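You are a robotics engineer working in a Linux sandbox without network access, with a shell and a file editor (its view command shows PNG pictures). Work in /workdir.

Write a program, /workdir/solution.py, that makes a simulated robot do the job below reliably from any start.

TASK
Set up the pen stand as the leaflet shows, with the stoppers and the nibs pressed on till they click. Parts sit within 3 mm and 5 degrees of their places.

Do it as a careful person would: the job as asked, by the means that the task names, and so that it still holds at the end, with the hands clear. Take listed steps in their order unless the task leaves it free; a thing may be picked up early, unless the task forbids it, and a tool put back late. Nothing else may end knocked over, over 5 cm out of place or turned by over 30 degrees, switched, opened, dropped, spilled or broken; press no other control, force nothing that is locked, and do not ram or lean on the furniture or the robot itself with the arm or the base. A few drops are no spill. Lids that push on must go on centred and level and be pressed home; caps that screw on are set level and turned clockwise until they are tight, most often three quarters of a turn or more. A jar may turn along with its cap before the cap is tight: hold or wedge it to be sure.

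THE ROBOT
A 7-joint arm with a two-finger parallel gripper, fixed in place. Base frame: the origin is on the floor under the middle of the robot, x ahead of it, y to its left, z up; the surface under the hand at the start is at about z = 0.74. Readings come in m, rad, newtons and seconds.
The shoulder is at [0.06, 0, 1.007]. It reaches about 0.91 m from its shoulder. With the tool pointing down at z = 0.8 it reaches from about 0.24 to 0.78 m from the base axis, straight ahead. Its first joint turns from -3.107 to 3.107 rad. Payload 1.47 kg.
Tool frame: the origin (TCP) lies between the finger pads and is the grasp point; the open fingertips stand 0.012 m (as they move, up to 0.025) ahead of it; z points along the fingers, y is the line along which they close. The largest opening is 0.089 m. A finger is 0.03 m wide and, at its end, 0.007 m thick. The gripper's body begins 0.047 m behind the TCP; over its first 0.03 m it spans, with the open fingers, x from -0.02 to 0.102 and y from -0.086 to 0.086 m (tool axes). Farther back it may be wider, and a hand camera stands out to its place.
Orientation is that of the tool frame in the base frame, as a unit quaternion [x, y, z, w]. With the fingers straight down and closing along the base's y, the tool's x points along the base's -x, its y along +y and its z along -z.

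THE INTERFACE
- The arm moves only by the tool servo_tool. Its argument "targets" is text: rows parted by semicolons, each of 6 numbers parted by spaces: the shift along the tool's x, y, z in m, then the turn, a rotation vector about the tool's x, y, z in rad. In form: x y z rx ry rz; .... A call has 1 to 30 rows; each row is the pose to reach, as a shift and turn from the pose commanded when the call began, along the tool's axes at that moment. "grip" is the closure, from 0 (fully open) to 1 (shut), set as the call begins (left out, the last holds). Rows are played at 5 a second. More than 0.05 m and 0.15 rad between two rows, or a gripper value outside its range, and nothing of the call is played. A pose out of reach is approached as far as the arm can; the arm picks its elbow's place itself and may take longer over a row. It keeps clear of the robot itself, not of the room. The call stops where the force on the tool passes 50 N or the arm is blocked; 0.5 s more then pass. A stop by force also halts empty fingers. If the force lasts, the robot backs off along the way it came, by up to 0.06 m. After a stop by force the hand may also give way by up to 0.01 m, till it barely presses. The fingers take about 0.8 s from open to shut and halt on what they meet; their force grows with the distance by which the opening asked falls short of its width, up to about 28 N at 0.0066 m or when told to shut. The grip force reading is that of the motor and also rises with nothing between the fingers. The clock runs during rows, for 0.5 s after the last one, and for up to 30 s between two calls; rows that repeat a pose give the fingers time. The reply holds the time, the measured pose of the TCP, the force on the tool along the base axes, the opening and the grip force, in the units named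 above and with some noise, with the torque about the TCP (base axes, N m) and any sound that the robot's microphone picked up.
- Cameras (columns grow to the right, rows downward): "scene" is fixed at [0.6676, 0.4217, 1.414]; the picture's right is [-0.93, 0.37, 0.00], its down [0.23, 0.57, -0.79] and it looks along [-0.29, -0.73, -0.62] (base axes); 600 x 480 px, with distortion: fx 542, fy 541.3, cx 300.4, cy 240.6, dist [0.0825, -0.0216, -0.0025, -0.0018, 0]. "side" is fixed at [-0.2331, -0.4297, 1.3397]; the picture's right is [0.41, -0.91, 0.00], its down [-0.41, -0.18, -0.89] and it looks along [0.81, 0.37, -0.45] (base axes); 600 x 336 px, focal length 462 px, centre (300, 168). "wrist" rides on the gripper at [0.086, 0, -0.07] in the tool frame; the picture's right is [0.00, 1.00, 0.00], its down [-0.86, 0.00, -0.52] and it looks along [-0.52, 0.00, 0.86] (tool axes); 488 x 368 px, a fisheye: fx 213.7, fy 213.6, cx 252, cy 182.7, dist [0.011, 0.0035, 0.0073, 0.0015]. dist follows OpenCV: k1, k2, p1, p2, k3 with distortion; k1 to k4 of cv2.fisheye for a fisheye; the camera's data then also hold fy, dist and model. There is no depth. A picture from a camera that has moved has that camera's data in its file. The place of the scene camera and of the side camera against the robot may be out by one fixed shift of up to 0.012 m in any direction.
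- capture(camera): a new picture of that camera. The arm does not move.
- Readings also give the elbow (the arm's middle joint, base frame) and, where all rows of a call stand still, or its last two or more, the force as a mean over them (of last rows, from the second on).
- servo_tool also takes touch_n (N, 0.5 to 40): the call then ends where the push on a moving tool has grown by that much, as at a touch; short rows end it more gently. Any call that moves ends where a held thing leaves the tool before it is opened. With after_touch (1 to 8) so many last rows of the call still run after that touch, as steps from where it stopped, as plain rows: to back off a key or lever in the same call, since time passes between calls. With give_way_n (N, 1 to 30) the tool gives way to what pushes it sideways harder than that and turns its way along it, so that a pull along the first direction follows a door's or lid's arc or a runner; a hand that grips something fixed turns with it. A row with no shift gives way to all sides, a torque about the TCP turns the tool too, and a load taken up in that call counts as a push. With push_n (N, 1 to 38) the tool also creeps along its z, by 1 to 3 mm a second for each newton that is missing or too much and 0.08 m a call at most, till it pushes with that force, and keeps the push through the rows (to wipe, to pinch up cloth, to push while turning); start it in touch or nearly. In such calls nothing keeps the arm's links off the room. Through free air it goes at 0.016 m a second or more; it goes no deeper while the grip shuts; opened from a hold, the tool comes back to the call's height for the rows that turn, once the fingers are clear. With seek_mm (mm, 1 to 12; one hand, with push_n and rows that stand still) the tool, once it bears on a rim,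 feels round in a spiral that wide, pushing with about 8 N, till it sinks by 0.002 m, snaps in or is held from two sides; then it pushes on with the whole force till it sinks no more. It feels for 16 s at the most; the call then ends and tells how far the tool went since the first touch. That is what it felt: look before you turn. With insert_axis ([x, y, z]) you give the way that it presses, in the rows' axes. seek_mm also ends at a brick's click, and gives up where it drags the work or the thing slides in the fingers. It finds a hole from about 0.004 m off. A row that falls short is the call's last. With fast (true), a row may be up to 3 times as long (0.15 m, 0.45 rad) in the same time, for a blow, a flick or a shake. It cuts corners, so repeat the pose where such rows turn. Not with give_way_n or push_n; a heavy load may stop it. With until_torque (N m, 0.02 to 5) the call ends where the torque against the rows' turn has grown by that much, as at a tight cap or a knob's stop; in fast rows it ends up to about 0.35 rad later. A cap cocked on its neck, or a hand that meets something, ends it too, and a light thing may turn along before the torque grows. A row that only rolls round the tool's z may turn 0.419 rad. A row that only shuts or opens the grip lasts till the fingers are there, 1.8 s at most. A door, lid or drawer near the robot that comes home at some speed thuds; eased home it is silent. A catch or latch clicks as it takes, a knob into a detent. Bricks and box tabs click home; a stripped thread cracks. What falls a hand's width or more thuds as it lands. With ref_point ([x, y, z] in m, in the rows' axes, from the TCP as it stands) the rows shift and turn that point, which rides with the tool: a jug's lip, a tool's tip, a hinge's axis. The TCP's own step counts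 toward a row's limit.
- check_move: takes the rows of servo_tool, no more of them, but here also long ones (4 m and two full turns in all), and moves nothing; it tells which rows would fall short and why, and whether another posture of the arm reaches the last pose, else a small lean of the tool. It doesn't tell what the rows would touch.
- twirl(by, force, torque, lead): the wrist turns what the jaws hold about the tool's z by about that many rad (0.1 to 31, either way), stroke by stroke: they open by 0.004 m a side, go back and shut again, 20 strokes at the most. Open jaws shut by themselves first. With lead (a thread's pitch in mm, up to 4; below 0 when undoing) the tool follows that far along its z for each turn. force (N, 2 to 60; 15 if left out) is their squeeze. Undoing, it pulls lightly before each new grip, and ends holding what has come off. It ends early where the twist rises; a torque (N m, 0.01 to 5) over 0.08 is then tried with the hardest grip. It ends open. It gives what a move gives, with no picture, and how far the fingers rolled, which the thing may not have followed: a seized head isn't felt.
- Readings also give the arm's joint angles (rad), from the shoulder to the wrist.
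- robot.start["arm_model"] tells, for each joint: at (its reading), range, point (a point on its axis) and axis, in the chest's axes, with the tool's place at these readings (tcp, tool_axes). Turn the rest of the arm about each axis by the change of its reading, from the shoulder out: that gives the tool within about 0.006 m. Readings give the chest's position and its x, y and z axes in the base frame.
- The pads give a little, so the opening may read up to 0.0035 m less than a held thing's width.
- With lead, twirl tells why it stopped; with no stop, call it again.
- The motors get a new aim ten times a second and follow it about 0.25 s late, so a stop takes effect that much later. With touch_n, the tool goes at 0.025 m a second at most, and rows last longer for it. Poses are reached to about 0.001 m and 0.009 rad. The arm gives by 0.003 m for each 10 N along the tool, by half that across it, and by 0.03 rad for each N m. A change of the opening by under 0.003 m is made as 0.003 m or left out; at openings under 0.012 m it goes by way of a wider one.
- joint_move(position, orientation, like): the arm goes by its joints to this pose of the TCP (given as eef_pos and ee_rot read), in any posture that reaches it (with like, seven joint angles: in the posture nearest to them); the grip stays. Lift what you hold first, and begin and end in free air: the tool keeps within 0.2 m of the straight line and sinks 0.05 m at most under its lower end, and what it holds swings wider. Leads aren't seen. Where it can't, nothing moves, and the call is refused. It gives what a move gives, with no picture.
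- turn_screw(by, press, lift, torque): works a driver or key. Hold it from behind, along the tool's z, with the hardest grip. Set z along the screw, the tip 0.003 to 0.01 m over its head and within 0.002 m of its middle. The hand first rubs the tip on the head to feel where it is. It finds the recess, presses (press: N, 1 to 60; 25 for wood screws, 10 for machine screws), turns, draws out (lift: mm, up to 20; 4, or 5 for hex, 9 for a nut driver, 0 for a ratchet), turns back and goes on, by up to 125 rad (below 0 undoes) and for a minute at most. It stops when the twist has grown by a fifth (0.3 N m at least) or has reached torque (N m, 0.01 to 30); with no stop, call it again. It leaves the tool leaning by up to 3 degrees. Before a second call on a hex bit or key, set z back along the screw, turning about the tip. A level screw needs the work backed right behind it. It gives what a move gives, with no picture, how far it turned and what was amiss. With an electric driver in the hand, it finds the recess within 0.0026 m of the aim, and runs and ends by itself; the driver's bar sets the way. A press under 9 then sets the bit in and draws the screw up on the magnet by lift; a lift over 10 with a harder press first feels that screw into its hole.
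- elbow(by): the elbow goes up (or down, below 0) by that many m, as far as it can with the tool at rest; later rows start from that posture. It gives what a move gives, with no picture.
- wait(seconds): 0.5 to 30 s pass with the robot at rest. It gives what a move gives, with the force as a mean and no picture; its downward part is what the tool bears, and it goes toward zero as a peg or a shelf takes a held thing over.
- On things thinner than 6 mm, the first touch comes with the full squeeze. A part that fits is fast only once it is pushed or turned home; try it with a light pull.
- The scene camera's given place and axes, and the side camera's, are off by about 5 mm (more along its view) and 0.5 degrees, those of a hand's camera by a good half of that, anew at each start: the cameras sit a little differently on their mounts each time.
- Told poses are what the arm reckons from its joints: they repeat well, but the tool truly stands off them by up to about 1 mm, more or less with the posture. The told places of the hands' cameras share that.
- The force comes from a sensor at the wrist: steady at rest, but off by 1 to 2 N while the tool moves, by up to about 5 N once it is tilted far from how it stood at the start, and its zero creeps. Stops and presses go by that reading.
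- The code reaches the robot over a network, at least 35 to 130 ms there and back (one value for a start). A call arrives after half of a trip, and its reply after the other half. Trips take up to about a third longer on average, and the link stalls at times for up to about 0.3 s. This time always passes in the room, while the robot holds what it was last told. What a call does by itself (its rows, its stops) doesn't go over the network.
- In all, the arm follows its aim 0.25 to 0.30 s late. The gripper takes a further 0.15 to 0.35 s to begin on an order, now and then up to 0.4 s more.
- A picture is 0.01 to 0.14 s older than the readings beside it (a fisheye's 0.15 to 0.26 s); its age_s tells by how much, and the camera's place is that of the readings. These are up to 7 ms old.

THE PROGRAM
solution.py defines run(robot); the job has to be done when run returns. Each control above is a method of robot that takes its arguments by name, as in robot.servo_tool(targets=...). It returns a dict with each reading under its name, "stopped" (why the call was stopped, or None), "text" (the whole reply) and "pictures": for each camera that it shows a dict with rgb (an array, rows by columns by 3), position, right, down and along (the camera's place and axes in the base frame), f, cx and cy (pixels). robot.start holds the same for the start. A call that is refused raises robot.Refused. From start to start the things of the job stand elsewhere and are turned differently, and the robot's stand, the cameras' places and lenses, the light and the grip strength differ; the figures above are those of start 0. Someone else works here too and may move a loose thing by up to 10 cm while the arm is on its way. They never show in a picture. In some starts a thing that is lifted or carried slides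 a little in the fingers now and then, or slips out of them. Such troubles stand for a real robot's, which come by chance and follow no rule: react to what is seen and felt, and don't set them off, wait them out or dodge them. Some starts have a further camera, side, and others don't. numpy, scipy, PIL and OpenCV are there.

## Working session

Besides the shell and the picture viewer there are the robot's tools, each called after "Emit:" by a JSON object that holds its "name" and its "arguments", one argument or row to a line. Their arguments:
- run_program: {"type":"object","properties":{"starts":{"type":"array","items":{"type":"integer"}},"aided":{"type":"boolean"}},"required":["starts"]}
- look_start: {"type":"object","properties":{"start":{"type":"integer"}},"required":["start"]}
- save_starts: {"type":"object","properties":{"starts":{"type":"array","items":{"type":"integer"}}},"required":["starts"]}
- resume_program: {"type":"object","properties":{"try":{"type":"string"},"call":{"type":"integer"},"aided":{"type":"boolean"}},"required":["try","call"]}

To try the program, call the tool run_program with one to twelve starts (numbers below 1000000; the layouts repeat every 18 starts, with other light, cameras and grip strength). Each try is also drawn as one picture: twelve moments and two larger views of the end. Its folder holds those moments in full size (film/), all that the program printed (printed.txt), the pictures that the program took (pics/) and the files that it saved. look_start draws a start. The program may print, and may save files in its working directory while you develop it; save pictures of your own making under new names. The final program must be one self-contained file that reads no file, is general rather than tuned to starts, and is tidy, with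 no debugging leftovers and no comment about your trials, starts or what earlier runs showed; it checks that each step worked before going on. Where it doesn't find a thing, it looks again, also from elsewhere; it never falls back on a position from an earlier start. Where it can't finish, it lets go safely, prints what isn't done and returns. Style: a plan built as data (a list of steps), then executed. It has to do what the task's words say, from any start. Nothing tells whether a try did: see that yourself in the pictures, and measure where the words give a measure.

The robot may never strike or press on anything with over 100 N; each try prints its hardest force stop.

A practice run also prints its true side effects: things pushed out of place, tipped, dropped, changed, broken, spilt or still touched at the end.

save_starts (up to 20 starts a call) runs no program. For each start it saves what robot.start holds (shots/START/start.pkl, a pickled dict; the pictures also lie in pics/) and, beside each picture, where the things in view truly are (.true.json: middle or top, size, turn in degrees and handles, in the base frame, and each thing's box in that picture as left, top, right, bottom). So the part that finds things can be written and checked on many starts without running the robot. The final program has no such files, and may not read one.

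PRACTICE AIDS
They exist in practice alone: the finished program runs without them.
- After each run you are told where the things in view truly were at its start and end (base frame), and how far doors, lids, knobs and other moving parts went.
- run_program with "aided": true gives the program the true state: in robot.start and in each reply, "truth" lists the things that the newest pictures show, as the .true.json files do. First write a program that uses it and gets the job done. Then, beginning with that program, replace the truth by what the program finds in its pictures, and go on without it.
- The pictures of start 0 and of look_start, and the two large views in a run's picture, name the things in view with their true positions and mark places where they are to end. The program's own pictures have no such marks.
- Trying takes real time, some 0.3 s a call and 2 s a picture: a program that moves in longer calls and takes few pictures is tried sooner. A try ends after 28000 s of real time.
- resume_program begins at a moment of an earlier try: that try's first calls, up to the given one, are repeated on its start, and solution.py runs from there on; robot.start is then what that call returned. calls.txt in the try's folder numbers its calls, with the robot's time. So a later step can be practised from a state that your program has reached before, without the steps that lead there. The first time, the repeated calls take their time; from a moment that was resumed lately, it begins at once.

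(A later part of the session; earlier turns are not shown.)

```bash
cd /workdir; cat src/10_shapes.py src/20_view.py
```

```text
"""Set up the pen stand: inkwells, stoppers, pen holders and nibs, in the leaflet's order.

Everything is found by fitting solid models of the parts to the wrist camera's
pictures. Grasps and paths are chosen against the same models. The plan is the
list PLAN at the end of this file; run() works through it and checks each step.
"""
from collections import Counter, namedtuple
from functools import cached_property, lru_cache

import cv2
import numpy as np
from scipy.ndimage import gaussian_filter
from scipy.spatial.transform import Rotation

MM = 0.001
DEG = np.pi / 180
X, Y, Z = np.eye(3)
TABLE_Z = 0.74
GREEN, LEATHER, WOOD, SLATE, BRASS, WHITE, RED, BLACK, HAND, PAPER = range(10)


# ------------------------------------------------------------------ geometry

def unit(v):
    return np.asarray(v) / (norm(v)[..., None] + 1e-12)


def norm(v):
    return np.sqrt(dot(v, v))


def dot(a, b):
    return np.einsum('...i,...i', a, b)


def square_to(v, axis):
    return v - axis * dot(v, axis)[..., None]


def turn(vector):
    return Rotation.from_rotvec(vector).as_matrix()


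def turn_of(matrix):
    return Rotation.from_matrix(matrix).as_rotvec()


def angle(a, b):
    return np.arccos(np.clip(dot(unit(a), unit(b)), -1, 1))


def between(a, b):
    """The least turn from direction a to direction b."""
    return unit(np.cross(a, b)) * angle(a, b)


def heading(v):
    return np.arctan2(v[1], v[0])


def wrap(a):
    return (a + np.pi) % (2 * np.pi) - np.pi


def grid(*axes):
    return np.stack(np.meshgrid(*axes, indexing='ij'), -1).reshape(-1, len(axes))


def ring_of(count):
    a = (np.arange(count) + 0.5) * 2 * np.pi / count
    return np.stack([np.cos(a), np.sin(a), 0 * a], 1)


class Pose:
    """A place p and axes R; calling it maps points out of its frame."""

    def __init__(self, p=(0, 0, 0), R=np.eye(3)):
        self.p, self.R = np.array(p, float), np.array(R, float)

    def __call__(self, points):
        return np.asarray(points) @ self.R.T + self.p

    def __matmul__(self, other):
        return Pose(self(other.p), self.R @ other.R)

    def local(self, points):
        return (points - self.p) @ self.R

    def inverse(self):
        return Pose(-self.p @ self.R, self.R.T)

    def shifted(self, by):
        return Pose(self.p + by, self.R)

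    @property
    def axis(self):
        return self.R[:, 2]

    @property
    def tilt(self):
        return angle(self.axis, Z)


def slab(origin, rays, low, high):
    """Where rays enter and leave a box."""
    step = 1 / np.where(np.abs(rays) < 1e-9, 1e-9, rays)
    a, b = (low - origin) * step, (high - origin) * step
    return np.maximum(np.minimum(a, b).max(1), 0), np.maximum(a, b).min(1)


class Box:
    """A box between two corners (mm), with the round holes of its top face."""

    def __init__(self, low, high, stuff, holes=(), frame=Pose(), sharp='top sides'):
        self.low, self.high = np.array(low) * MM, np.array(high) * MM
        self.stuff, self.frame = stuff, frame
        size = self.high - self.low
        lines = []
        for k, (i, j) in enumerate(((1, 2), (0, 2), (0, 1))):
            count = int(np.clip(size[k] / (3 * MM), 3, 40))
            for a in (self.low, self.high):
                for b in (self.low, self.high):
                    if ('sides' if k == 2 else 'top' if b is self.high else 'foot') in sharp:
                        points = np.zeros((count, 3))
                        points[:, k] = self.low[k] + size[k] * np.linspace(0.06, 0.94, count)
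                        points[:, i], points[:, j] = a[i], b[j]
                        lines.append((points, np.tile(np.eye(3)[k], (count, 1))))
        for x, y, radius in holes:
            ring = ring_of(int(16 + 2 * radius))
            lines.append(((ring * radius + (x, y, high[2])) * MM, np.cross(Z, ring)))
        self.lines = lines

    def distance(self, points):
        d = np.maximum(self.low - points, points - self.high)
        return norm(np.maximum(d, 0)) + np.minimum(d.max(-1), 0)

    def hit(self, origin, rays, shrink=0.0):
        enter, leave = slab(origin, rays, self.low + shrink, self.high - shrink)
        return np.where(enter < leave, enter, np.inf), np.full(len(rays), self.stuff)

    def outline(self, eye):
        return self.lines

    def skin(self, spacing):
        points = grid(*(np.linspace(a, b, int(np.ceil((b - a) / spacing)) + 1) for a, b in zip(self.low, self.high)))
        return self.frame(points[self.distance(points) > -1e-6])


class Lathe:
    """A turned solid. Its profile lists (radius mm, height mm, stuff from there on, sharp)."""
    CELL, MARGIN = 0.2 * MM, 16 * MM

    def __init__(self, profile, frame=Pose()):
        self.frame = frame
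        self.rz = np.array([row[:2] for row in profile]) * MM
        (_, bottom), (radius, top) = self.rz.min(0), self.rz.max(0)
        self.low, self.high = np.array([-radius, -radius, bottom]), np.array([radius, radius, top])
        r, z = np.meshgrid(np.arange(0, radius + self.MARGIN, self.CELL),
                           np.arange(bottom - self.MARGIN, top + self.MARGIN, self.CELL), indexing='ij')
        grid = np.stack([r, z], -1)
        gaps, inside = [], np.zeros(r.shape, bool)
        for a, b in zip(self.rz[:-1], self.rz[1:]):
            along = np.clip((grid - a) @ (b - a) / ((b - a) @ (b - a)), 0, 1)
            gaps.append(norm(grid - a - along[..., None] * (b - a)))
            if a[1] != b[1]:
                inside ^= ((a[1] > z) != (b[1] > z)) & (r < a[0] + (z - a[1]) * (b[0] - a[0]) / (b[1] - a[1]))
        self.field = np.min(gaps, 0) * np.where(inside, -1, 1)
        self.stuffs = np.array([row[2] for row in profile])[np.argmin(gaps, 0)]
        self.lines = []
        for r, z, _, sharp in profile:
            if sharp:
                ring = ring_of(int(16 + 2 * r))
                self.lines.append(((ring * r + Z * z) * MM, np.cross(Z, ring)))

    def cells(self, points):
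        i = np.hypot(points[..., 0], points[..., 1]) / self.CELL
        j = (points[..., 2] - self.low[2] + self.MARGIN) / self.CELL
        ci, cj = np.minimum(i, self.field.shape[0] - 1), np.clip(j, 0, self.field.shape[1] - 1)
        return ((ci + 0.5).astype(int), (cj + 0.5).astype(int)), np.hypot(i - ci, j - cj) * self.CELL

    def distance(self, points):
        cell, beyond = self.cells(points)
        d = self.field[cell]
        return np.where(beyond > 0, np.hypot(d, beyond), d)

    def hit(self, origin, rays, shrink=0.0):
        depth, stuff = np.full(len(rays), np.inf), np.zeros(len(rays), int)
        enter, leave = slab(origin, rays, self.low, self.high)
        k = np.flatnonzero(enter < leave)
        if len(k):
            t = enter[k, None] + (leave - enter)[k, None] * np.linspace(0, 1, 40)
            points = origin + t[..., None] * rays[k, None]
            solid = self.distance(points) < -shrink
            rows, first = np.arange(len(k)), solid.argmax(1)
            depth[k] = np.where(solid.any(1), t[rows, first], np.inf)
            stuff[k] = self.stuffs[self.cells(points[rows, first])[0]]
        return depth, stuff

    def outline(self, eye):
        lines = list(self.lines)
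        reach, bearing = np.hypot(eye[0], eye[1]) + 1e-9, heading(eye)
        for a, b in zip(self.rz[:-1], self.rz[1:]):
            dr, dz = b - a
            if dz < 1.9 * MM:
                continue
            cosine = (a[0] + dr * (eye[2] - a[1]) / dz) / reach
            if abs(cosine) < 0.97:
                count = max(2, int(dz / (1.6 * MM)))
                rz = a + (b - a) * ((np.arange(count) + 0.5) / count)[:, None]
                for side in (-1, 1):
                    phi = bearing + side * np.arccos(cosine)
                    out = np.array([np.cos(phi), np.sin(phi), 0])
                    lines.append((rz[:, :1] * out + rz[:, 1:] * Z, np.tile(unit(dr * out + dz * Z), (count, 1))))
        return lines

    def skin(self, spacing):
        rz = np.vstack([np.linspace(a, b, int(norm(b - a) / spacing) + 1, endpoint=False)
                        for a, b in zip(self.rz[:-1], self.rz[1:])])
        return np.vstack([ring_of(1 + int(2 * np.pi * r / spacing)) * r + z * Z for r, z in rz])


class NibTube(Lathe):
    """A tube whose upper part is cut away to a point on its -y side."""
    RADIUS, SHOULDER, LENGTH = 3.8 * MM, 20 * MM, 38 * MM

    def __init__(self):
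        r, top = self.RADIUS / MM, self.LENGTH / MM
        super().__init__([(0, 0, BRASS, 0), (r, 0, BRASS, 1), (r, top, BRASS, 0), (0, top, BRASS, 0)])
        z = np.linspace(self.SHOULDER + 0.2 * MM, self.LENGTH - 0.3 * MM, 18)
        for side in (-1, 1):
            points = np.stack([side * np.sqrt(self.RADIUS ** 2 - self.cut(z) ** 2), self.cut(z), z], 1)
            self.lines.append((points, unit(np.gradient(points, axis=0))))

    def cut(self, z):
        return self.RADIUS * (2 * ((self.LENGTH - np.clip(z, 0, self.LENGTH)) / (self.LENGTH - self.SHOULDER)) ** 2 - 1)

    def distance(self, points):
        return np.maximum(super().distance(points), 0.8 * (points[..., 1] - self.cut(points[..., 2])))

    def outline(self, eye):
        return [(p[self.distance(p) < 0.3 * MM], t[self.distance(p) < 0.3 * MM]) for p, t in super().outline(eye)]


class Thing:
    """Some solids at a pose."""

    def __init__(self, kind, pose, solids=None):
        self.kind, self.pose = kind, pose
        self.solids = solids or MODELS[kind]

    @property
    def middle(self):
        return self.pose(self.solids[0].frame((self.solids[0].low + self.solids[0].high) / 2))

    @property
    def standing(self):
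        return abs(self.pose.axis[2]) > np.cos(10 * DEG)

    @property
    def radius(self):
        """That of a ball about the middle which holds the thing."""
        return norm(self.solids[0].high - self.solids[0].low) / 2 + 0.02 * (len(self.solids) > 1)

    def distance(self, points):
        return np.min([s.distance((self.pose @ s.frame).local(points)) for s in self.solids], 0)

    def outline(self, eye):
        """Points on the edges that show from the eye, with the edges' directions."""
        points, tangents = [], []
        for solid in self.solids:
            frame = self.pose @ solid.frame
            for p, t in solid.outline(frame.local(eye)):
                points.append(frame(p))
                tangents.append(t @ frame.R.T)
        return np.vstack(points), np.vstack(tangents)


def cast(things, eye, rays, shrink=0.0):
    """The depth and the stuff that each ray meets first; the table lies under everything."""
    depth = (TABLE_Z - shrink - eye[2]) / np.minimum(rays[:, 2], -1e-3)
    stuff = np.full(len(rays), GREEN)
    for thing in things:
        for solid in thing.solids:
            frame = thing.pose @ solid.frame
            d, s = solid.hit(frame.local(eye), rays @ frame.R, shrink)
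            nearer = d < depth
            depth, stuff = np.where(nearer, d, depth), np.where(nearer, s, stuff)
    return depth, stuff


# -------------------------------------------------------------------- models

WELLS = [(-30, -16), (30, -16)]
SOCKETS = [(-64, 30), (64, 30)]
RACK = {'nib': [(0, -75, 30), (0, -25, 30)], 'black holder': [(0, 25, 6)], 'red holder': [(0, 75, 6)]}
SLATE_TOP, SOCKET_TOP, BLOCK_TOP = 24, 58, 30
SOCKET = [(0, 24, BRASS, 0), (10.9, 24, BRASS, 1), (10.9, 25.8, BRASS, 0), (8.1, 28, BRASS, 0), (8.1, 53, BRASS, 0),
          (9.7, 57, BRASS, 0), (9.7, 58, BRASS, 1), (7.7, 58, BRASS, 1), (5.2, 50, BRASS, 0), (5.2, 26, BRASS, 0),
          (0, 26, BRASS, 0)]
LEAFLET_LEAN = 30 * DEG


def holder(stuff):
    return [Lathe([(0, 0, stuff, 0), (4.4, 0, stuff, 1), (4.4, 30, stuff, 0), (5.6, 80, stuff, 0), (5.3, 104.2, BRASS, 0),
                   (6, 104.3, BRASS, 1), (6, 120.6, BRASS, 1), (2.7, 120.6, BRASS, 0), (2.7, 128.4, BRASS, 1),
                   (2, 129, BRASS, 0), (0, 129, BRASS, 0)])]


MODELS = {
    'board': [Box((-193.9, -128.9, 0), (193.9, 128.9, 9.9), WOOD, sharp='top'),
              Box((-186.9, -121.9, 0), (186.9, 121.9, 10), LEATHER, sharp='top')],
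    'base': [Box((-85, -55, 0), (85, 55, 6), SLATE, sharp=''),
             Box((-82, -52, 0), (82, 52, SLATE_TOP), SLATE, [(x, y, 17.4) for x, y in WELLS], sharp='top')]
            + [Lathe(SOCKET, Pose((x * MM, y * MM, 0))) for x, y in SOCKETS],
    'block': [Box((-22.1, -98, 0), (22.1, 98, BLOCK_TOP), WOOD)],
    'leaflet': [Box((-212, 0, 0), (212, 3, 306), PAPER, frame=Pose(R=turn(-LEAFLET_LEAN * X)), sharp='top sides foot')],
    'inkwell': [Lathe([(0, 0, WHITE, 0), (15.7, 0, WHITE, 0), (16.9, 1.2, WHITE, 1), (16.9, 15, WHITE, 0),
                       (21, 17.4, WHITE, 1), (21, 21.7, WHITE, 1), (21, 25.5, WHITE, 1), (20.9, 28, WHITE, 0),
                       (20, 32.2, WHITE, 1), (18, 33, WHITE, 0), (10.3, 33, WHITE, 0), (9.6, 32.8, SLATE, 1),
                       (9.6, 5, SLATE, 0), (0, 5, SLATE, 0)])],
    'stopper': [Lathe([(0, 0, WOOD, 0), (9, 0, WOOD, 1), (9.8, 1.2, WOOD, 0), (9.8, 7, BRASS, 0), (14.6, 7, BRASS, 1),
                       (14.6, 10.2, BRASS, 1), (4.8, 12, BRASS, 0), (4.8, 15, BRASS, 0), (7.4, 17.2, BRASS, 1),
                       (7.4, 26.4, BRASS, 1), (4, 27.8, BRASS, 0), (0, 28, BRASS, 0)])],
    'black holder': holder(BLACK),
    'red holder': holder(RED),
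    'nib': [NibTube()],
}

FULL_GAP = 0.0889
PAD = 16


def tip_of(gap):
    """How far the fingertips stand ahead of the TCP; they swing on an arc."""
    return np.sqrt(0.055 ** 2 - (0.0355 - (FULL_GAP - gap) / 2) ** 2) - 0.030


def fingers(gap, grow=0):
    """The boxes of both fingers and their links, in the tool frame."""
    y, z = gap / 2 / MM, tip_of(gap) / MM
    boxes = []
    for low, high in (((-PAD, y, z - 45), (PAD, y + 7, z)), ((-9, y + 7, z - 45), (9, y + 13.5, z - 9)),
                      ((-PAD, y, z - 62), (PAD, y + 20, z - 40)), ((-9, y, z - 95), (9, y + 42, z - 55))):
        for side in (0, np.pi):
            boxes.append(Box(np.array(low) - grow, np.array(high) + grow, HAND, frame=Pose(R=turn(side * Z)), sharp=''))
    return boxes


PALM = [Box((-23, -52, -110), (23, 52, -47), HAND, sharp=''), Box((-36, -50, -190), (36, 50, -110), HAND, sharp='')]
FITTINGS = [Box((-56, -19, -120), (-23, 19, -82), HAND, sharp=''),
            Box((-14, -13, -26), (14, 13, 0), HAND, frame=Pose((0.086, 0, -0.074), turn(-31 * DEG * Y)), sharp=''),
            Box((-60, -7, -22), (-14, 7, -10), HAND, frame=Pose((0.086, 0, -0.074), turn(-31 * DEG * Y)), sharp='')]


# -------------------------------------------------------------------- pictures

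# The shades of each stuff: log red/green, log blue/green and log brightness, then their spreads.
SHADES = {
    GREEN: [(-0.26, -0.25, 4.4, 0.10, 0.08, 0.35), (-0.16, -0.16, 5.0, 0.05, 0.05, 0.22)],
    LEATHER: [(0.71, -0.57, 3.7, 0.07, 0.16, 0.30), (0.57, -0.31, 4.3, 0.05, 0.06, 0.18), (0.48, -0.21, 4.6, 0.05, 0.05, 0.18)],
    WOOD: [(0.42, -1.12, 3.8, 0.04, 0.20, 0.27), (0.34, -0.69, 4.5, 0.04, 0.10, 0.18), (0.27, -0.40, 4.9, 0.04, 0.08, 0.20)],
    SLATE: [(0.03, -0.08, 3.4, 0.18, 0.15, 0.50), (-0.03, 0.00, 4.6, 0.04, 0.05, 0.28)],
    BRASS: [(0.34, -1.65, 3.6, 0.08, 0.28, 0.33), (0.25, -1.05, 4.3, 0.05, 0.18, 0.27), (0.20, -0.70, 4.8, 0.05, 0.12, 0.26),
            (0.13, -0.40, 5.2, 0.05, 0.12, 0.18)],
    WHITE: [(0.15, -0.22, 4.3, 0.12, 0.11, 0.35), (0.04, -0.07, 5.2, 0.05, 0.06, 0.25), (0.01, -0.03, 5.5, 0.04, 0.05, 0.20)],
    RED: [(1.30, -1.22, 3.4, 0.12, 0.20, 0.25), (1.05, -0.85, 4.0, 0.14, 0.25, 0.30)],
    BLACK: [(0.50, -0.75, 2.8, 0.16, 0.28, 0.22), (0.15, -0.20, 3.3, 0.15, 0.20, 0.30)],
    HAND: [(0.11, -0.45, 3.1, 0.15, 0.28, 0.53)],
    PAPER: [(0.10, -0.16, 4.8, 0.05, 0.07, 0.30), (0.05, -0.08, 5.3, 0.04, 0.05, 0.22)],
}


def tones(rgb):
    logs = np.log(cv2.GaussianBlur(rgb, (0, 0), 0.7) + 6)
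    return np.stack([logs[..., 0] - logs[..., 1], logs[..., 2] - logs[..., 1], logs.mean(-1)], -1)


def likelihoods(tone):
    """The log likelihood of each stuff for each of these tones."""
    return np.stack([np.max([-4.5 * np.log1p((((tone - shade[:3]) / shade[3:]) ** 2).sum(-1) / 6) - np.log(shade[3:]).sum()
                             for shade in np.float32(SHADES[stuff])], 0) for stuff in sorted(SHADES)], -1)


class Camera:
    """What is learnt about the wrist camera: how it sits on its mount, and its colour cast."""

    def __init__(self):
        self.mount, self.tint = Pose(), np.zeros(3, np.float32)

    def balance(self, views):
        """Take the colour cast from the table top and the board's leather."""
        tone = np.vstack([tones(view.rgb)[::4, ::4].reshape(-1, 3) for view in views])
        offs = [tone - SHADES[stuff][-1][:3] for stuff in (GREEN, LEATHER)]
        bins = [np.linspace(-0.31, 0.31, 32)] * 2 + [np.linspace(-0.85, 0.85, 18)]
        votes = np.prod([gaussian_filter(np.histogramdd(off, bins)[0], 1.5) for off in offs], 0)
        tint = [edges[k:k + 2].mean() for edges, k in zip(bins, np.unravel_index(votes.argmax(), votes.shape))]
        near = [off[norm((off - tint) / (0.05, 0.05, 0.3)) < 2] for off in offs]
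        if min(map(len, near)) > 50:
            self.tint = np.mean([np.median(off, 0) for off in near], 0).astype(np.float32)


class View:
    """One picture of the wrist camera."""

    def __init__(self, picture, told, camera, tool, gap):
        self.rgb = picture['rgb'].astype(np.float32)
        self.focal = np.array([picture['f'], picture.get('fy', picture['f'])])
        self.centre = np.array([picture['cx'], picture['cy']])
        self.dist = np.array(picture['dist'], float)
        self.told, self.camera = told, camera
        self.hand = Thing('hand', tool, fingers(gap, grow=2) + PALM)
        self.size = np.array(self.rgb.shape[1::-1])

    @property
    def pose(self):
        return self.told @ self.camera.mount

    @cached_property
    def matches(self):
        """How well each pixel suits each stuff, from 0 to 1."""
        logs = likelihoods(tones(self.rgb) - self.camera.tint)
        return np.clip(1 + (logs - np.maximum(logs.max(-1, keepdims=True), 1)) / 6, 0, 1)

    @cached_property
    def clear(self):
        """The pixels that show the room, not the hand or the lens's rim."""
        pixels = np.stack(np.meshgrid(*(np.arange(1.5, n, 4) for n in self.size)), -1)
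        free = cast([self.hand], self.pose.p, self.rays(pixels).reshape(-1, 3))[1].reshape(pixels.shape[:2]) != HAND
        free = cv2.erode((free & self.inside(pixels, 0)).astype(np.uint8), np.ones((3, 3)), borderValue=0)
        return cv2.resize(free, tuple(self.size), interpolation=cv2.INTER_NEAREST) > 0

    def cells(self, points):
        """The rows and columns at which the points show."""
        q = np.clip(self.project(points) + 0.5, 0, self.size - 1).astype(int)
        return q[..., 1], q[..., 0]

    def bend(self, theta):
        return theta * np.polyval([*self.dist[::-1], 1], theta ** 2)

    def project(self, points):
        q = self.pose.local(points)
        r = np.hypot(q[..., 0], q[..., 1]) + 1e-12
        return q[..., :2] * (self.bend(np.arctan2(r, q[..., 2])) / r)[..., None] * self.focal + self.centre

    def rays(self, pixels):
        q = (pixels - self.centre) / self.focal
        r = norm(q) + 1e-12
        table = np.linspace(0, 1.6, 400)
        theta = np.interp(r, self.bend(table), table)
        return np.concatenate([q * (np.sin(theta) / r)[..., None], np.cos(theta)[..., None]], -1) @ self.pose.R.T

    def inside(self, pixels, margin=5):
        return (((pixels > margin) & (pixels < self.size - margin)).all(-1)
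                & (norm(pixels - self.centre) < 0.485 * self.size[0] - margin))

    def sample(self, image, pixels):
        q = pixels.astype(np.float32)
        return cv2.remap(image, q[..., 0], q[..., 1], cv2.INTER_CUBIC, borderMode=cv2.BORDER_REPLICATE)

    def visible_edges(self, thing, others):
        """The thing's edge points that nothing hides, with their directions."""
        eye = self.pose.p
        points, tangents = thing.outline(eye)
        keep = self.inside(self.project(points)) & (norm(np.cross(unit(points - eye), tangents)) > 0.2)
        points, tangents = points[keep], tangents[keep]
        depth, _ = cast([thing, self.hand, *others], eye, unit(points - eye), shrink=0.25 * MM)
        keep = depth > norm(points - eye) - 0.8 * MM
        return points[keep], tangents[keep]

    def find_edges(self, points, tangents, reach):
        """For each point: the picture's normal, the offset of the real edge along it and its strength."""
        pixels = self.project(points)
        along = unit(self.project(points + tangents * 0.2 * MM) - pixels)
        normal = np.stack([-along[:, 1], along[:, 0]], 1)
        steps = np.arange(-reach - 1, reach + 1.01, 0.5)
        line = pixels[:, None] + steps[:, None] * normal[:, None]
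        colours = sum(self.sample(self.rgb, line + s * along[:, None]) for s in (-1, 0, 1)) / 3
        slope = norm(colours[:, 2:] - colours[:, :-2]) / np.sqrt(colours[:, 1:-1].mean(-1).clip(0) + 15)
        peak = (slope[:, 1:-1] >= slope[:, 2:]) & (slope[:, 1:-1] > slope[:, :-2])
        merit = peak * np.sqrt(slope[:, 1:-1]) * np.exp(-(steps[2:-2] / reach) ** 2)
        rows, k = np.arange(len(points)), merit.argmax(1) + 1
        a, b, c = slope[rows, k - 1], slope[rows, k], slope[rows, k + 1]
        offset = steps[k + 1] + 0.25 * np.clip((c - a) / (2 * b - a - c + 1e-9), -1, 1)
        return normal, offset, np.where(merit.max(1) > 0, b, 0)


def fit(views, things, sigmas, others=(), reaches=(4, 3, 2, 1.5, 1.5), mount_sigma=None):
    """Move the things (and, with mount_sigma, the camera) till their edges meet those of the pictures.

    sigmas holds for each thing how far it may be off: six figures (shift, turn)
    and the axes that they refer to. Returns each thing's share of edges found.
    """
    n = 6 * len(things) + 6
    prior, moved = np.zeros((n, n)), np.zeros(n)
    for k, (sigma, axes) in enumerate([*sigmas, (mount_sigma or [1e-7] * 6, np.eye(3))]):
        frame = np.kron(np.eye(2), axes)
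        prior[6 * k:6 * k + 6, 6 * k:6 * k + 6] = frame @ np.diag(np.array(sigma, float) ** -2) @ frame.T
    for reach in reaches:
        rows, offsets, weights, owners = [np.zeros((0, n))], [np.zeros(0)], [np.zeros(0)], [np.zeros(0)]
        for view in views:
            camera = view.pose
            for k, thing in enumerate(things):
                points, tangents = view.visible_edges(thing, [t for t in (*things, *others) if t is not thing])
                if len(points) < 4:
                    continue
                normal, offset, strength = view.find_edges(points, tangents, reach)
                pixels = view.project(points)
                g = np.stack([np.sum((view.project(points + 1e-5 * e) - pixels) * normal, 1) for e in np.eye(3)], 1) / 1e-5
                row = np.zeros((len(points), n))
                row[:, 6 * k:6 * k + 6] = np.hstack([g, np.cross(points - thing.pose.p, g)])
                row[:, -6:] = -np.hstack([g @ camera.R, np.cross(points - camera.p, g) @ camera.R])
                rows.append(row)
                offsets.append(offset)
                weights.append(np.clip(strength / 1.5, 0, 1) ** 2)
                owners.append(np.full(len(points), k))
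        rows, offsets, weights, owners = np.vstack(rows), *map(np.concatenate, (offsets, weights, owners))
        step = np.zeros(n)
        for scale in (1.0, 0.6, 0.4, 0.3, 0.3):
            w = weights / (1 + ((offsets - rows @ step) / (scale * reach)) ** 2) ** 2
            step = np.linalg.solve(rows.T @ (rows * w[:, None]) + prior, rows.T @ (w * offsets) - prior @ moved)
        moved += step
        for k, thing in enumerate(things):
            thing.pose = Pose(thing.pose.p + step[6 * k:6 * k + 3], turn(step[6 * k + 3:6 * k + 6]) @ thing.pose.R)
        if mount_sigma:
            views[0].camera.mount = views[0].camera.mount @ Pose(step[-6:-3], turn(step[-3:]))
    found = (np.abs(offsets - rows @ step) < 0.7) & (weights > 0.15)
    return [found[owners == k].sum() / max(np.sum(owners == k), 12) for k in range(len(things))]
```

```bash
cd /workdir; cat src/40_plan.py
```

```text
# ------------------------------------------------------- choosing grasps and paths

# Where a part may be gripped: from and to which height, its width there, how far the fingertips may
# reach past the middle of that stretch, best first (all in mm), and whether it is taken by its two ends.
Grip = namedtuple('Grip', 'low high width depths ends', defaults=[False])
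KNOB = Grip(17.2, 26.4, 14.8, (8.5, 6, 3.5, 11.5))
SHAFT = (Grip(104.3, 120.6, 12.2, (10, 7, 4.5, 3, 2)), Grip(76, 92, 11.2, (4.5, 2.5)), Grip(46, 62, 10, (4, 2.5)),
         Grip(6, 22, 8.8, (3.5, 2)))
GRIPS = {'inkwell': (Grip(17.4, 31, 41.6, (7, 4.5, 2, 10)), Grip(0, 33, 33, (8, 5.5, 3, 11), True)),
         'stopper': (KNOB, Grip(7, 10.2, 29.2, (7, 4.5, 2, 10))),
         'black holder': SHAFT, 'red holder': SHAFT,
         'nib': (Grip(6, 18, 8, (4.5, 2.8, 2, 1.2, 7.5)), Grip(14, 24, 8, (2.8, 1.5)), Grip(0, 38, 38, (3.1,), True))}
PRESS_GRIPS = {'stopper': (KNOB,), 'nib': (Grip(21, 31, 7.6, (5.5, 3, 8.5)),)}
Hold = namedtuple('Hold', 'cost pose width opening')
Transfer = namedtuple('Transfer', 'cost hold pick place goal')
LIFT = 45 * MM
SPINS = turn(np.arange(0, 360, 5)[:, None] * DEG * Z)


@lru_cache(maxsize=None)
def hand_points(*gaps):
    """Points on the hand at these openings, in the tool frame, and the room that each of them is to keep."""
    groups = [(box.skin(8 * MM), 4 * MM) for box in PALM[:1] + FITTINGS] + [(PALM[1].skin(14 * MM), 6 * MM)]
    for gap in gaps:
        boxes = fingers(gap)
        groups += [(box.skin(5.5 * MM), 0) for box in boxes[:4]] + [(box.skin(9 * MM), 2 * MM) for box in boxes[4:]]
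    return np.vstack([points for points, _ in groups]), np.concatenate([np.full(len(p), room) for p, room in groups])


def clearance(tools, gaps, things, load=None):
    """For each tool pose, how near the hand, the arm and the points of a load come to the table or a thing."""
    points, room = hand_points(*(round(gap, 3) for gap in gaps))
    if load is not None:
        points, room = np.vstack([points, load]), np.r_[room, np.zeros(len(load))]
    p, R = np.array([tool.p for tool in tools]), np.array([tool.R for tool in tools])
    elbow, wrist, _, _ = posture(p, R[..., 2])
    links = np.stack([p - WRIST_BACK * R[..., 2], wrist, 0.7 * wrist + 0.3 * elbow, 0.4 * wrist + 0.6 * elbow], 1)
    points = np.concatenate([points @ R.transpose(0, 2, 1) + p[:, None], links], 1)
    room = np.r_[room, [0.065] * 4]
    gaps = points[..., 2] - TABLE_Z
    for thing in things:
        near = norm(points - thing.middle) < thing.radius + room + 0.02
        if near.any():
            gaps[near] = np.minimum(gaps[near], thing.distance(points[near]) - 4 * MM * (thing.kind == 'leaflet'))
    return np.minimum((gaps - room).min(1), 0.02)


@lru_cache(maxsize=None)
def holds_of(kind, grips):
    """The ways to hold a part; a hold's pose is that of the part in the tool frame."""
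    part, holds = Thing(kind, Pose()), []
    for rank, grip in enumerate(grips):
        width = grip.width * MM
        tip, stretch = tip_of(width), np.linspace(grip.low, grip.high, 9)[:, None] * MM * Z
        turns = [turn(pitch * DEG * Y) @ np.diag([1, -1, -1]) for pitch in range(-162, 163, 6)]
        for R in [turn(side * 90 * DEG * X) for side in (-1, 1)] if grip.ends else turns:
            for aside, depth in grid((0, -5, 5, -10, 10, -13, 13), grip.depths):
                pose = Pose(np.array([aside * MM, 0, tip - depth * MM]) - stretch[4] @ R, R.T)
                x, _, z = pose(stretch).T
                covered = np.mean((np.abs(x) < 13.5 * MM) & (z < tip - 1 * MM))
                if covered > 0.45 and part.distance(pose.local(hand_points(width + 2 * MM)[0])).min() > 0.6 * MM:
                    cost = abs(aside) / 12 + abs(depth - grip.depths[0]) / 8 + 3 * (1 - covered) + 2 * rank
                    holds += [Hold(cost, pose, width, width + 12 * MM), Hold(cost + 2.5, pose, width, width + 6 * MM)]
    return holds


def lean_cost(lean):
    return lean / (25 * DEG) + (lean / (36 * DEG)) ** 3


def ranked(holds, *poses):
    """The holds, best first, each with the least that it can cost with the part at these poses."""
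    pitches = np.array([angle(hold.pose.axis, -Z) for hold in holds])
    least = np.array([hold.cost for hold in holds]) + sum(lean_cost(np.abs(pose.tilt - pitches)) for pose in poses)
    return [(least[k], holds[k]) for k in np.argsort(least)]


class Leg:
    """The tool poses that put a hold on a part at a pose, one for each spin about its axis, with their costs."""

    def __init__(self, pose, hold, things):
        self.things, self.gaps, self.known = things, (hold.width, hold.opening), {}
        back = hold.pose.inverse()
        self.p, self.R = pose(SPINS @ back.p), pose.R @ SPINS @ back.R
        lean, slant = angle(self.R[..., 2], -Z), np.abs(self.R[:, 2, 1])
        k = (self.p[:, 2] + (self.R[:, 2] @ hand_corners(hold.width).T).min(1) > TABLE_Z) & (slant < 0.6) & (lean < 93 * DEG)
        self.costs = np.full(len(SPINS), np.inf)
        if k.any():
            self.costs[k] = (strain(self.p[k], self.R[k]) + strain(self.p[k] + LIFT * Z, self.R[k])
                             + lean_cost(lean[k]) + 10 * slant[k])

    def tool(self, k):
        return Pose(self.p[k], self.R[k])

    def crowding(self, k):
        if k not in self.known:
            room = clearance([self.tool(k)], self.gaps, self.things)[0]
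            if room > 0.5 * MM:
                room = min(room, *clearance([self.tool(k).shifted(up * LIFT * Z) for up in (0.4, 1)], self.gaps, self.things))
            self.known[k] = 3 * max(0, 1 - room / (6 * MM)) ** 2 if room > 0.5 * MM else np.inf
        return self.known[k]


@lru_cache(maxsize=None)
def hand_corners(gap):
    return np.vstack([box.skin(1) for box in fingers(gap) + PALM + FITTINGS])


def strain(p, R):
    """A cost that grows towards the limits of the arm, and is infinite beyond them."""
    roll, able = roll_of(p, R)
    slack = posture(p, R[..., 2])[3]
    cost = 0.03 * np.abs(roll) + np.clip((np.abs(roll) - 2.5) / 0.35, 0, 1) ** 2 + np.clip(1 - slack / 0.03, 0, 1) ** 2
    return np.where(able, cost, np.inf)


def cheapest(legs, extra=0.0, limit=np.inf):
    """The spin that suits all these legs best: its cost and its index."""
    costs, best, covered = sum(leg.costs for leg in legs) + extra, (limit, None), set()
    for k in np.argsort(costs):
        if costs[k] + 0.1 >= best[0]:
            break
        if k not in covered:
            cost = costs[k] + sum(leg.crowding(k) for leg in legs)
            best = (cost, k) if cost < best[0] else best
            covered.update(range(k - 2, k + 3) if np.isfinite(cost) else ())
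    return best


def plan_transfer(part, goals, things, keep_facing=False):
    """The best way to take a part to one of the goals (cost, pose), or None."""
    best, impatience = Transfer(np.inf, *[None] * 4), 0
    for least, hold in ranked(holds_of(part.kind, GRIPS[part.kind]), part.pose, goals[0][1]) if goals else ():
        impatience += 0.04 * bool(best.hold)
        if least + goals[0][0] + impatience >= best.cost:
            break
        pick = Leg(part.pose, hold, things)
        places = [(cost, goal, Leg(goal, hold, things)) for cost, goal in goals] if np.isfinite(pick.costs).any() else []
        places = [entry for entry in places if np.isfinite(entry[2].costs).any()]
        pick_cost, i = cheapest([pick], hold.cost, best.cost) if places else (np.inf, None)
        for goal_cost, goal, place in places if i is not None else ():
            cost, j = cheapest([place], pick_cost + goal_cost + 5 * keep_facing, best.cost)
            if j is not None:
                best = Transfer(cost, hold, pick.tool(i), place.tool(j), goal)
            cost, j = cheapest([pick, place], hold.cost + goal_cost, best.cost) if keep_facing else (0, None)
            if j is not None:
                best = Transfer(cost, hold, pick.tool(j), place.tool(j), goal)
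    return best if best.hold else None


def plan_press(part, things):
    """A hold for pressing a part that sits in its place, and the tool's pose for it. A nib is taken by its blade's edges."""
    best = Transfer(np.inf, *[None] * 4)
    for least, hold in ranked(holds_of(part.kind, PRESS_GRIPS[part.kind]), part.pose):
        if least >= best.cost:
            break
        leg = Leg(part.pose, hold, things)
        askew = 1 - np.abs(leg.R[..., 1] @ part.pose.R[:, 0])
        cost, k = cheapest([leg], hold.cost + 12 * askew * (part.kind == 'nib'), best.cost)
        if k is not None:
            best = Transfer(cost, hold, leg.tool(k), leg.tool(k), part.pose)
    return best if best.hold else None


def free_places(scene, part, tilt, count=4):
    """Goals (cost, pose) for putting a part down at a tilt, with room round it and within easy reach."""
    things = scene.without(part)
    points = grid(np.arange(0.3, 0.7, 0.015), scene.get('board').pose.p[1] + np.arange(-0.3, 0.3, 0.015), [TABLE_Z])
    floors = floor_at(points[:, None] + np.vstack([0 * Z, ring_of(10)]) * (part.radius + 5 * MM), things)
    points[:, 2] = floors[:, 0]
    room = np.min([t.distance(points + 20 * MM * Z) for t in things if t.kind != 'board'], 0) - part.radius
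    costs = (3 * np.clip(1 - room / 0.06, 0, 1) ** 2 + 8 * np.abs(norm(points[:, :2]) - 0.5) + 2 * norm(points - part.middle)
             + 0.5 * (points[:, 2] == TABLE_Z))
    costs[(np.ptp(floors, axis=1) > 1 * MM) | (points[:, 2] > TABLE_Z + 15 * MM) | (room < 8 * MM)
          | (within(scene.table, points) < part.radius + 0.04)] = np.inf
    goals = []
    for _ in range(count):
        k = costs.argmin()
        if np.isfinite(costs[k]):
            for swing in (0, -0.8, 0.8, -1.6, 1.6) if tilt else (0,):
                pose = resting(part.kind, points[k], tilt * DEG, heading(points[k]) + swing, points[k, 2]).pose
                goals.append((costs[k] + 0.3 * abs(swing), pose))
        costs[norm(points - points[k]) < 0.05] = np.inf
    return goals


def route(a, b, gap, things, load=None):
    """Tool poses from a to b that the arm reaches and that keep clear of the things.

    The way is as low and as straight as that allows, and a load is carried at half the pace.
    """
    pace = 0.036 if load is None else 0.018
    need = min(0.012, *(clearance([a, b], [gap], things, load) - 1 * MM))
    slack = min(0, *slack_of([a, b])) - 4 * MM
    detours = grid((0, 0.012, 0.025, 0.05, 0.08, 0.12, 0.17, 0.23), (0, 0.07), (0, 1))
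    for rise, inward, upright in sorted(detours, key=lambda detour: detour @ (1, 1.2, 0.03)):
        stops = [a]
        for end in (a, b):
            p = np.r_[end.p[:2] - inward * unit(end.p[:2]), max(a.p[2], b.p[2]) + rise]
            stops.append(Pose(p, tool_axes(p, -Z if upright else end.axis, roll_of(end.p, end.R)[0])))
        legs = [(c, d) for c, d in zip(stops, stops[1:] + [b]) if norm(d.p - c.p) + norm(turn_of(c.R.T @ d.R)) > 1e-3]
        fine = [b] + [pose for leg in legs for pose in sweep(*leg, step=0.012, swing=0.07)]
        if slack_of(fine).min() > slack and clearance(fine, [gap], things, load).min() >= need:
            return [pose for leg in legs for pose in (*sweep(*leg, step=pace), leg[1])] or [b]
    raise Trouble('there is no clear way for the hand')
```

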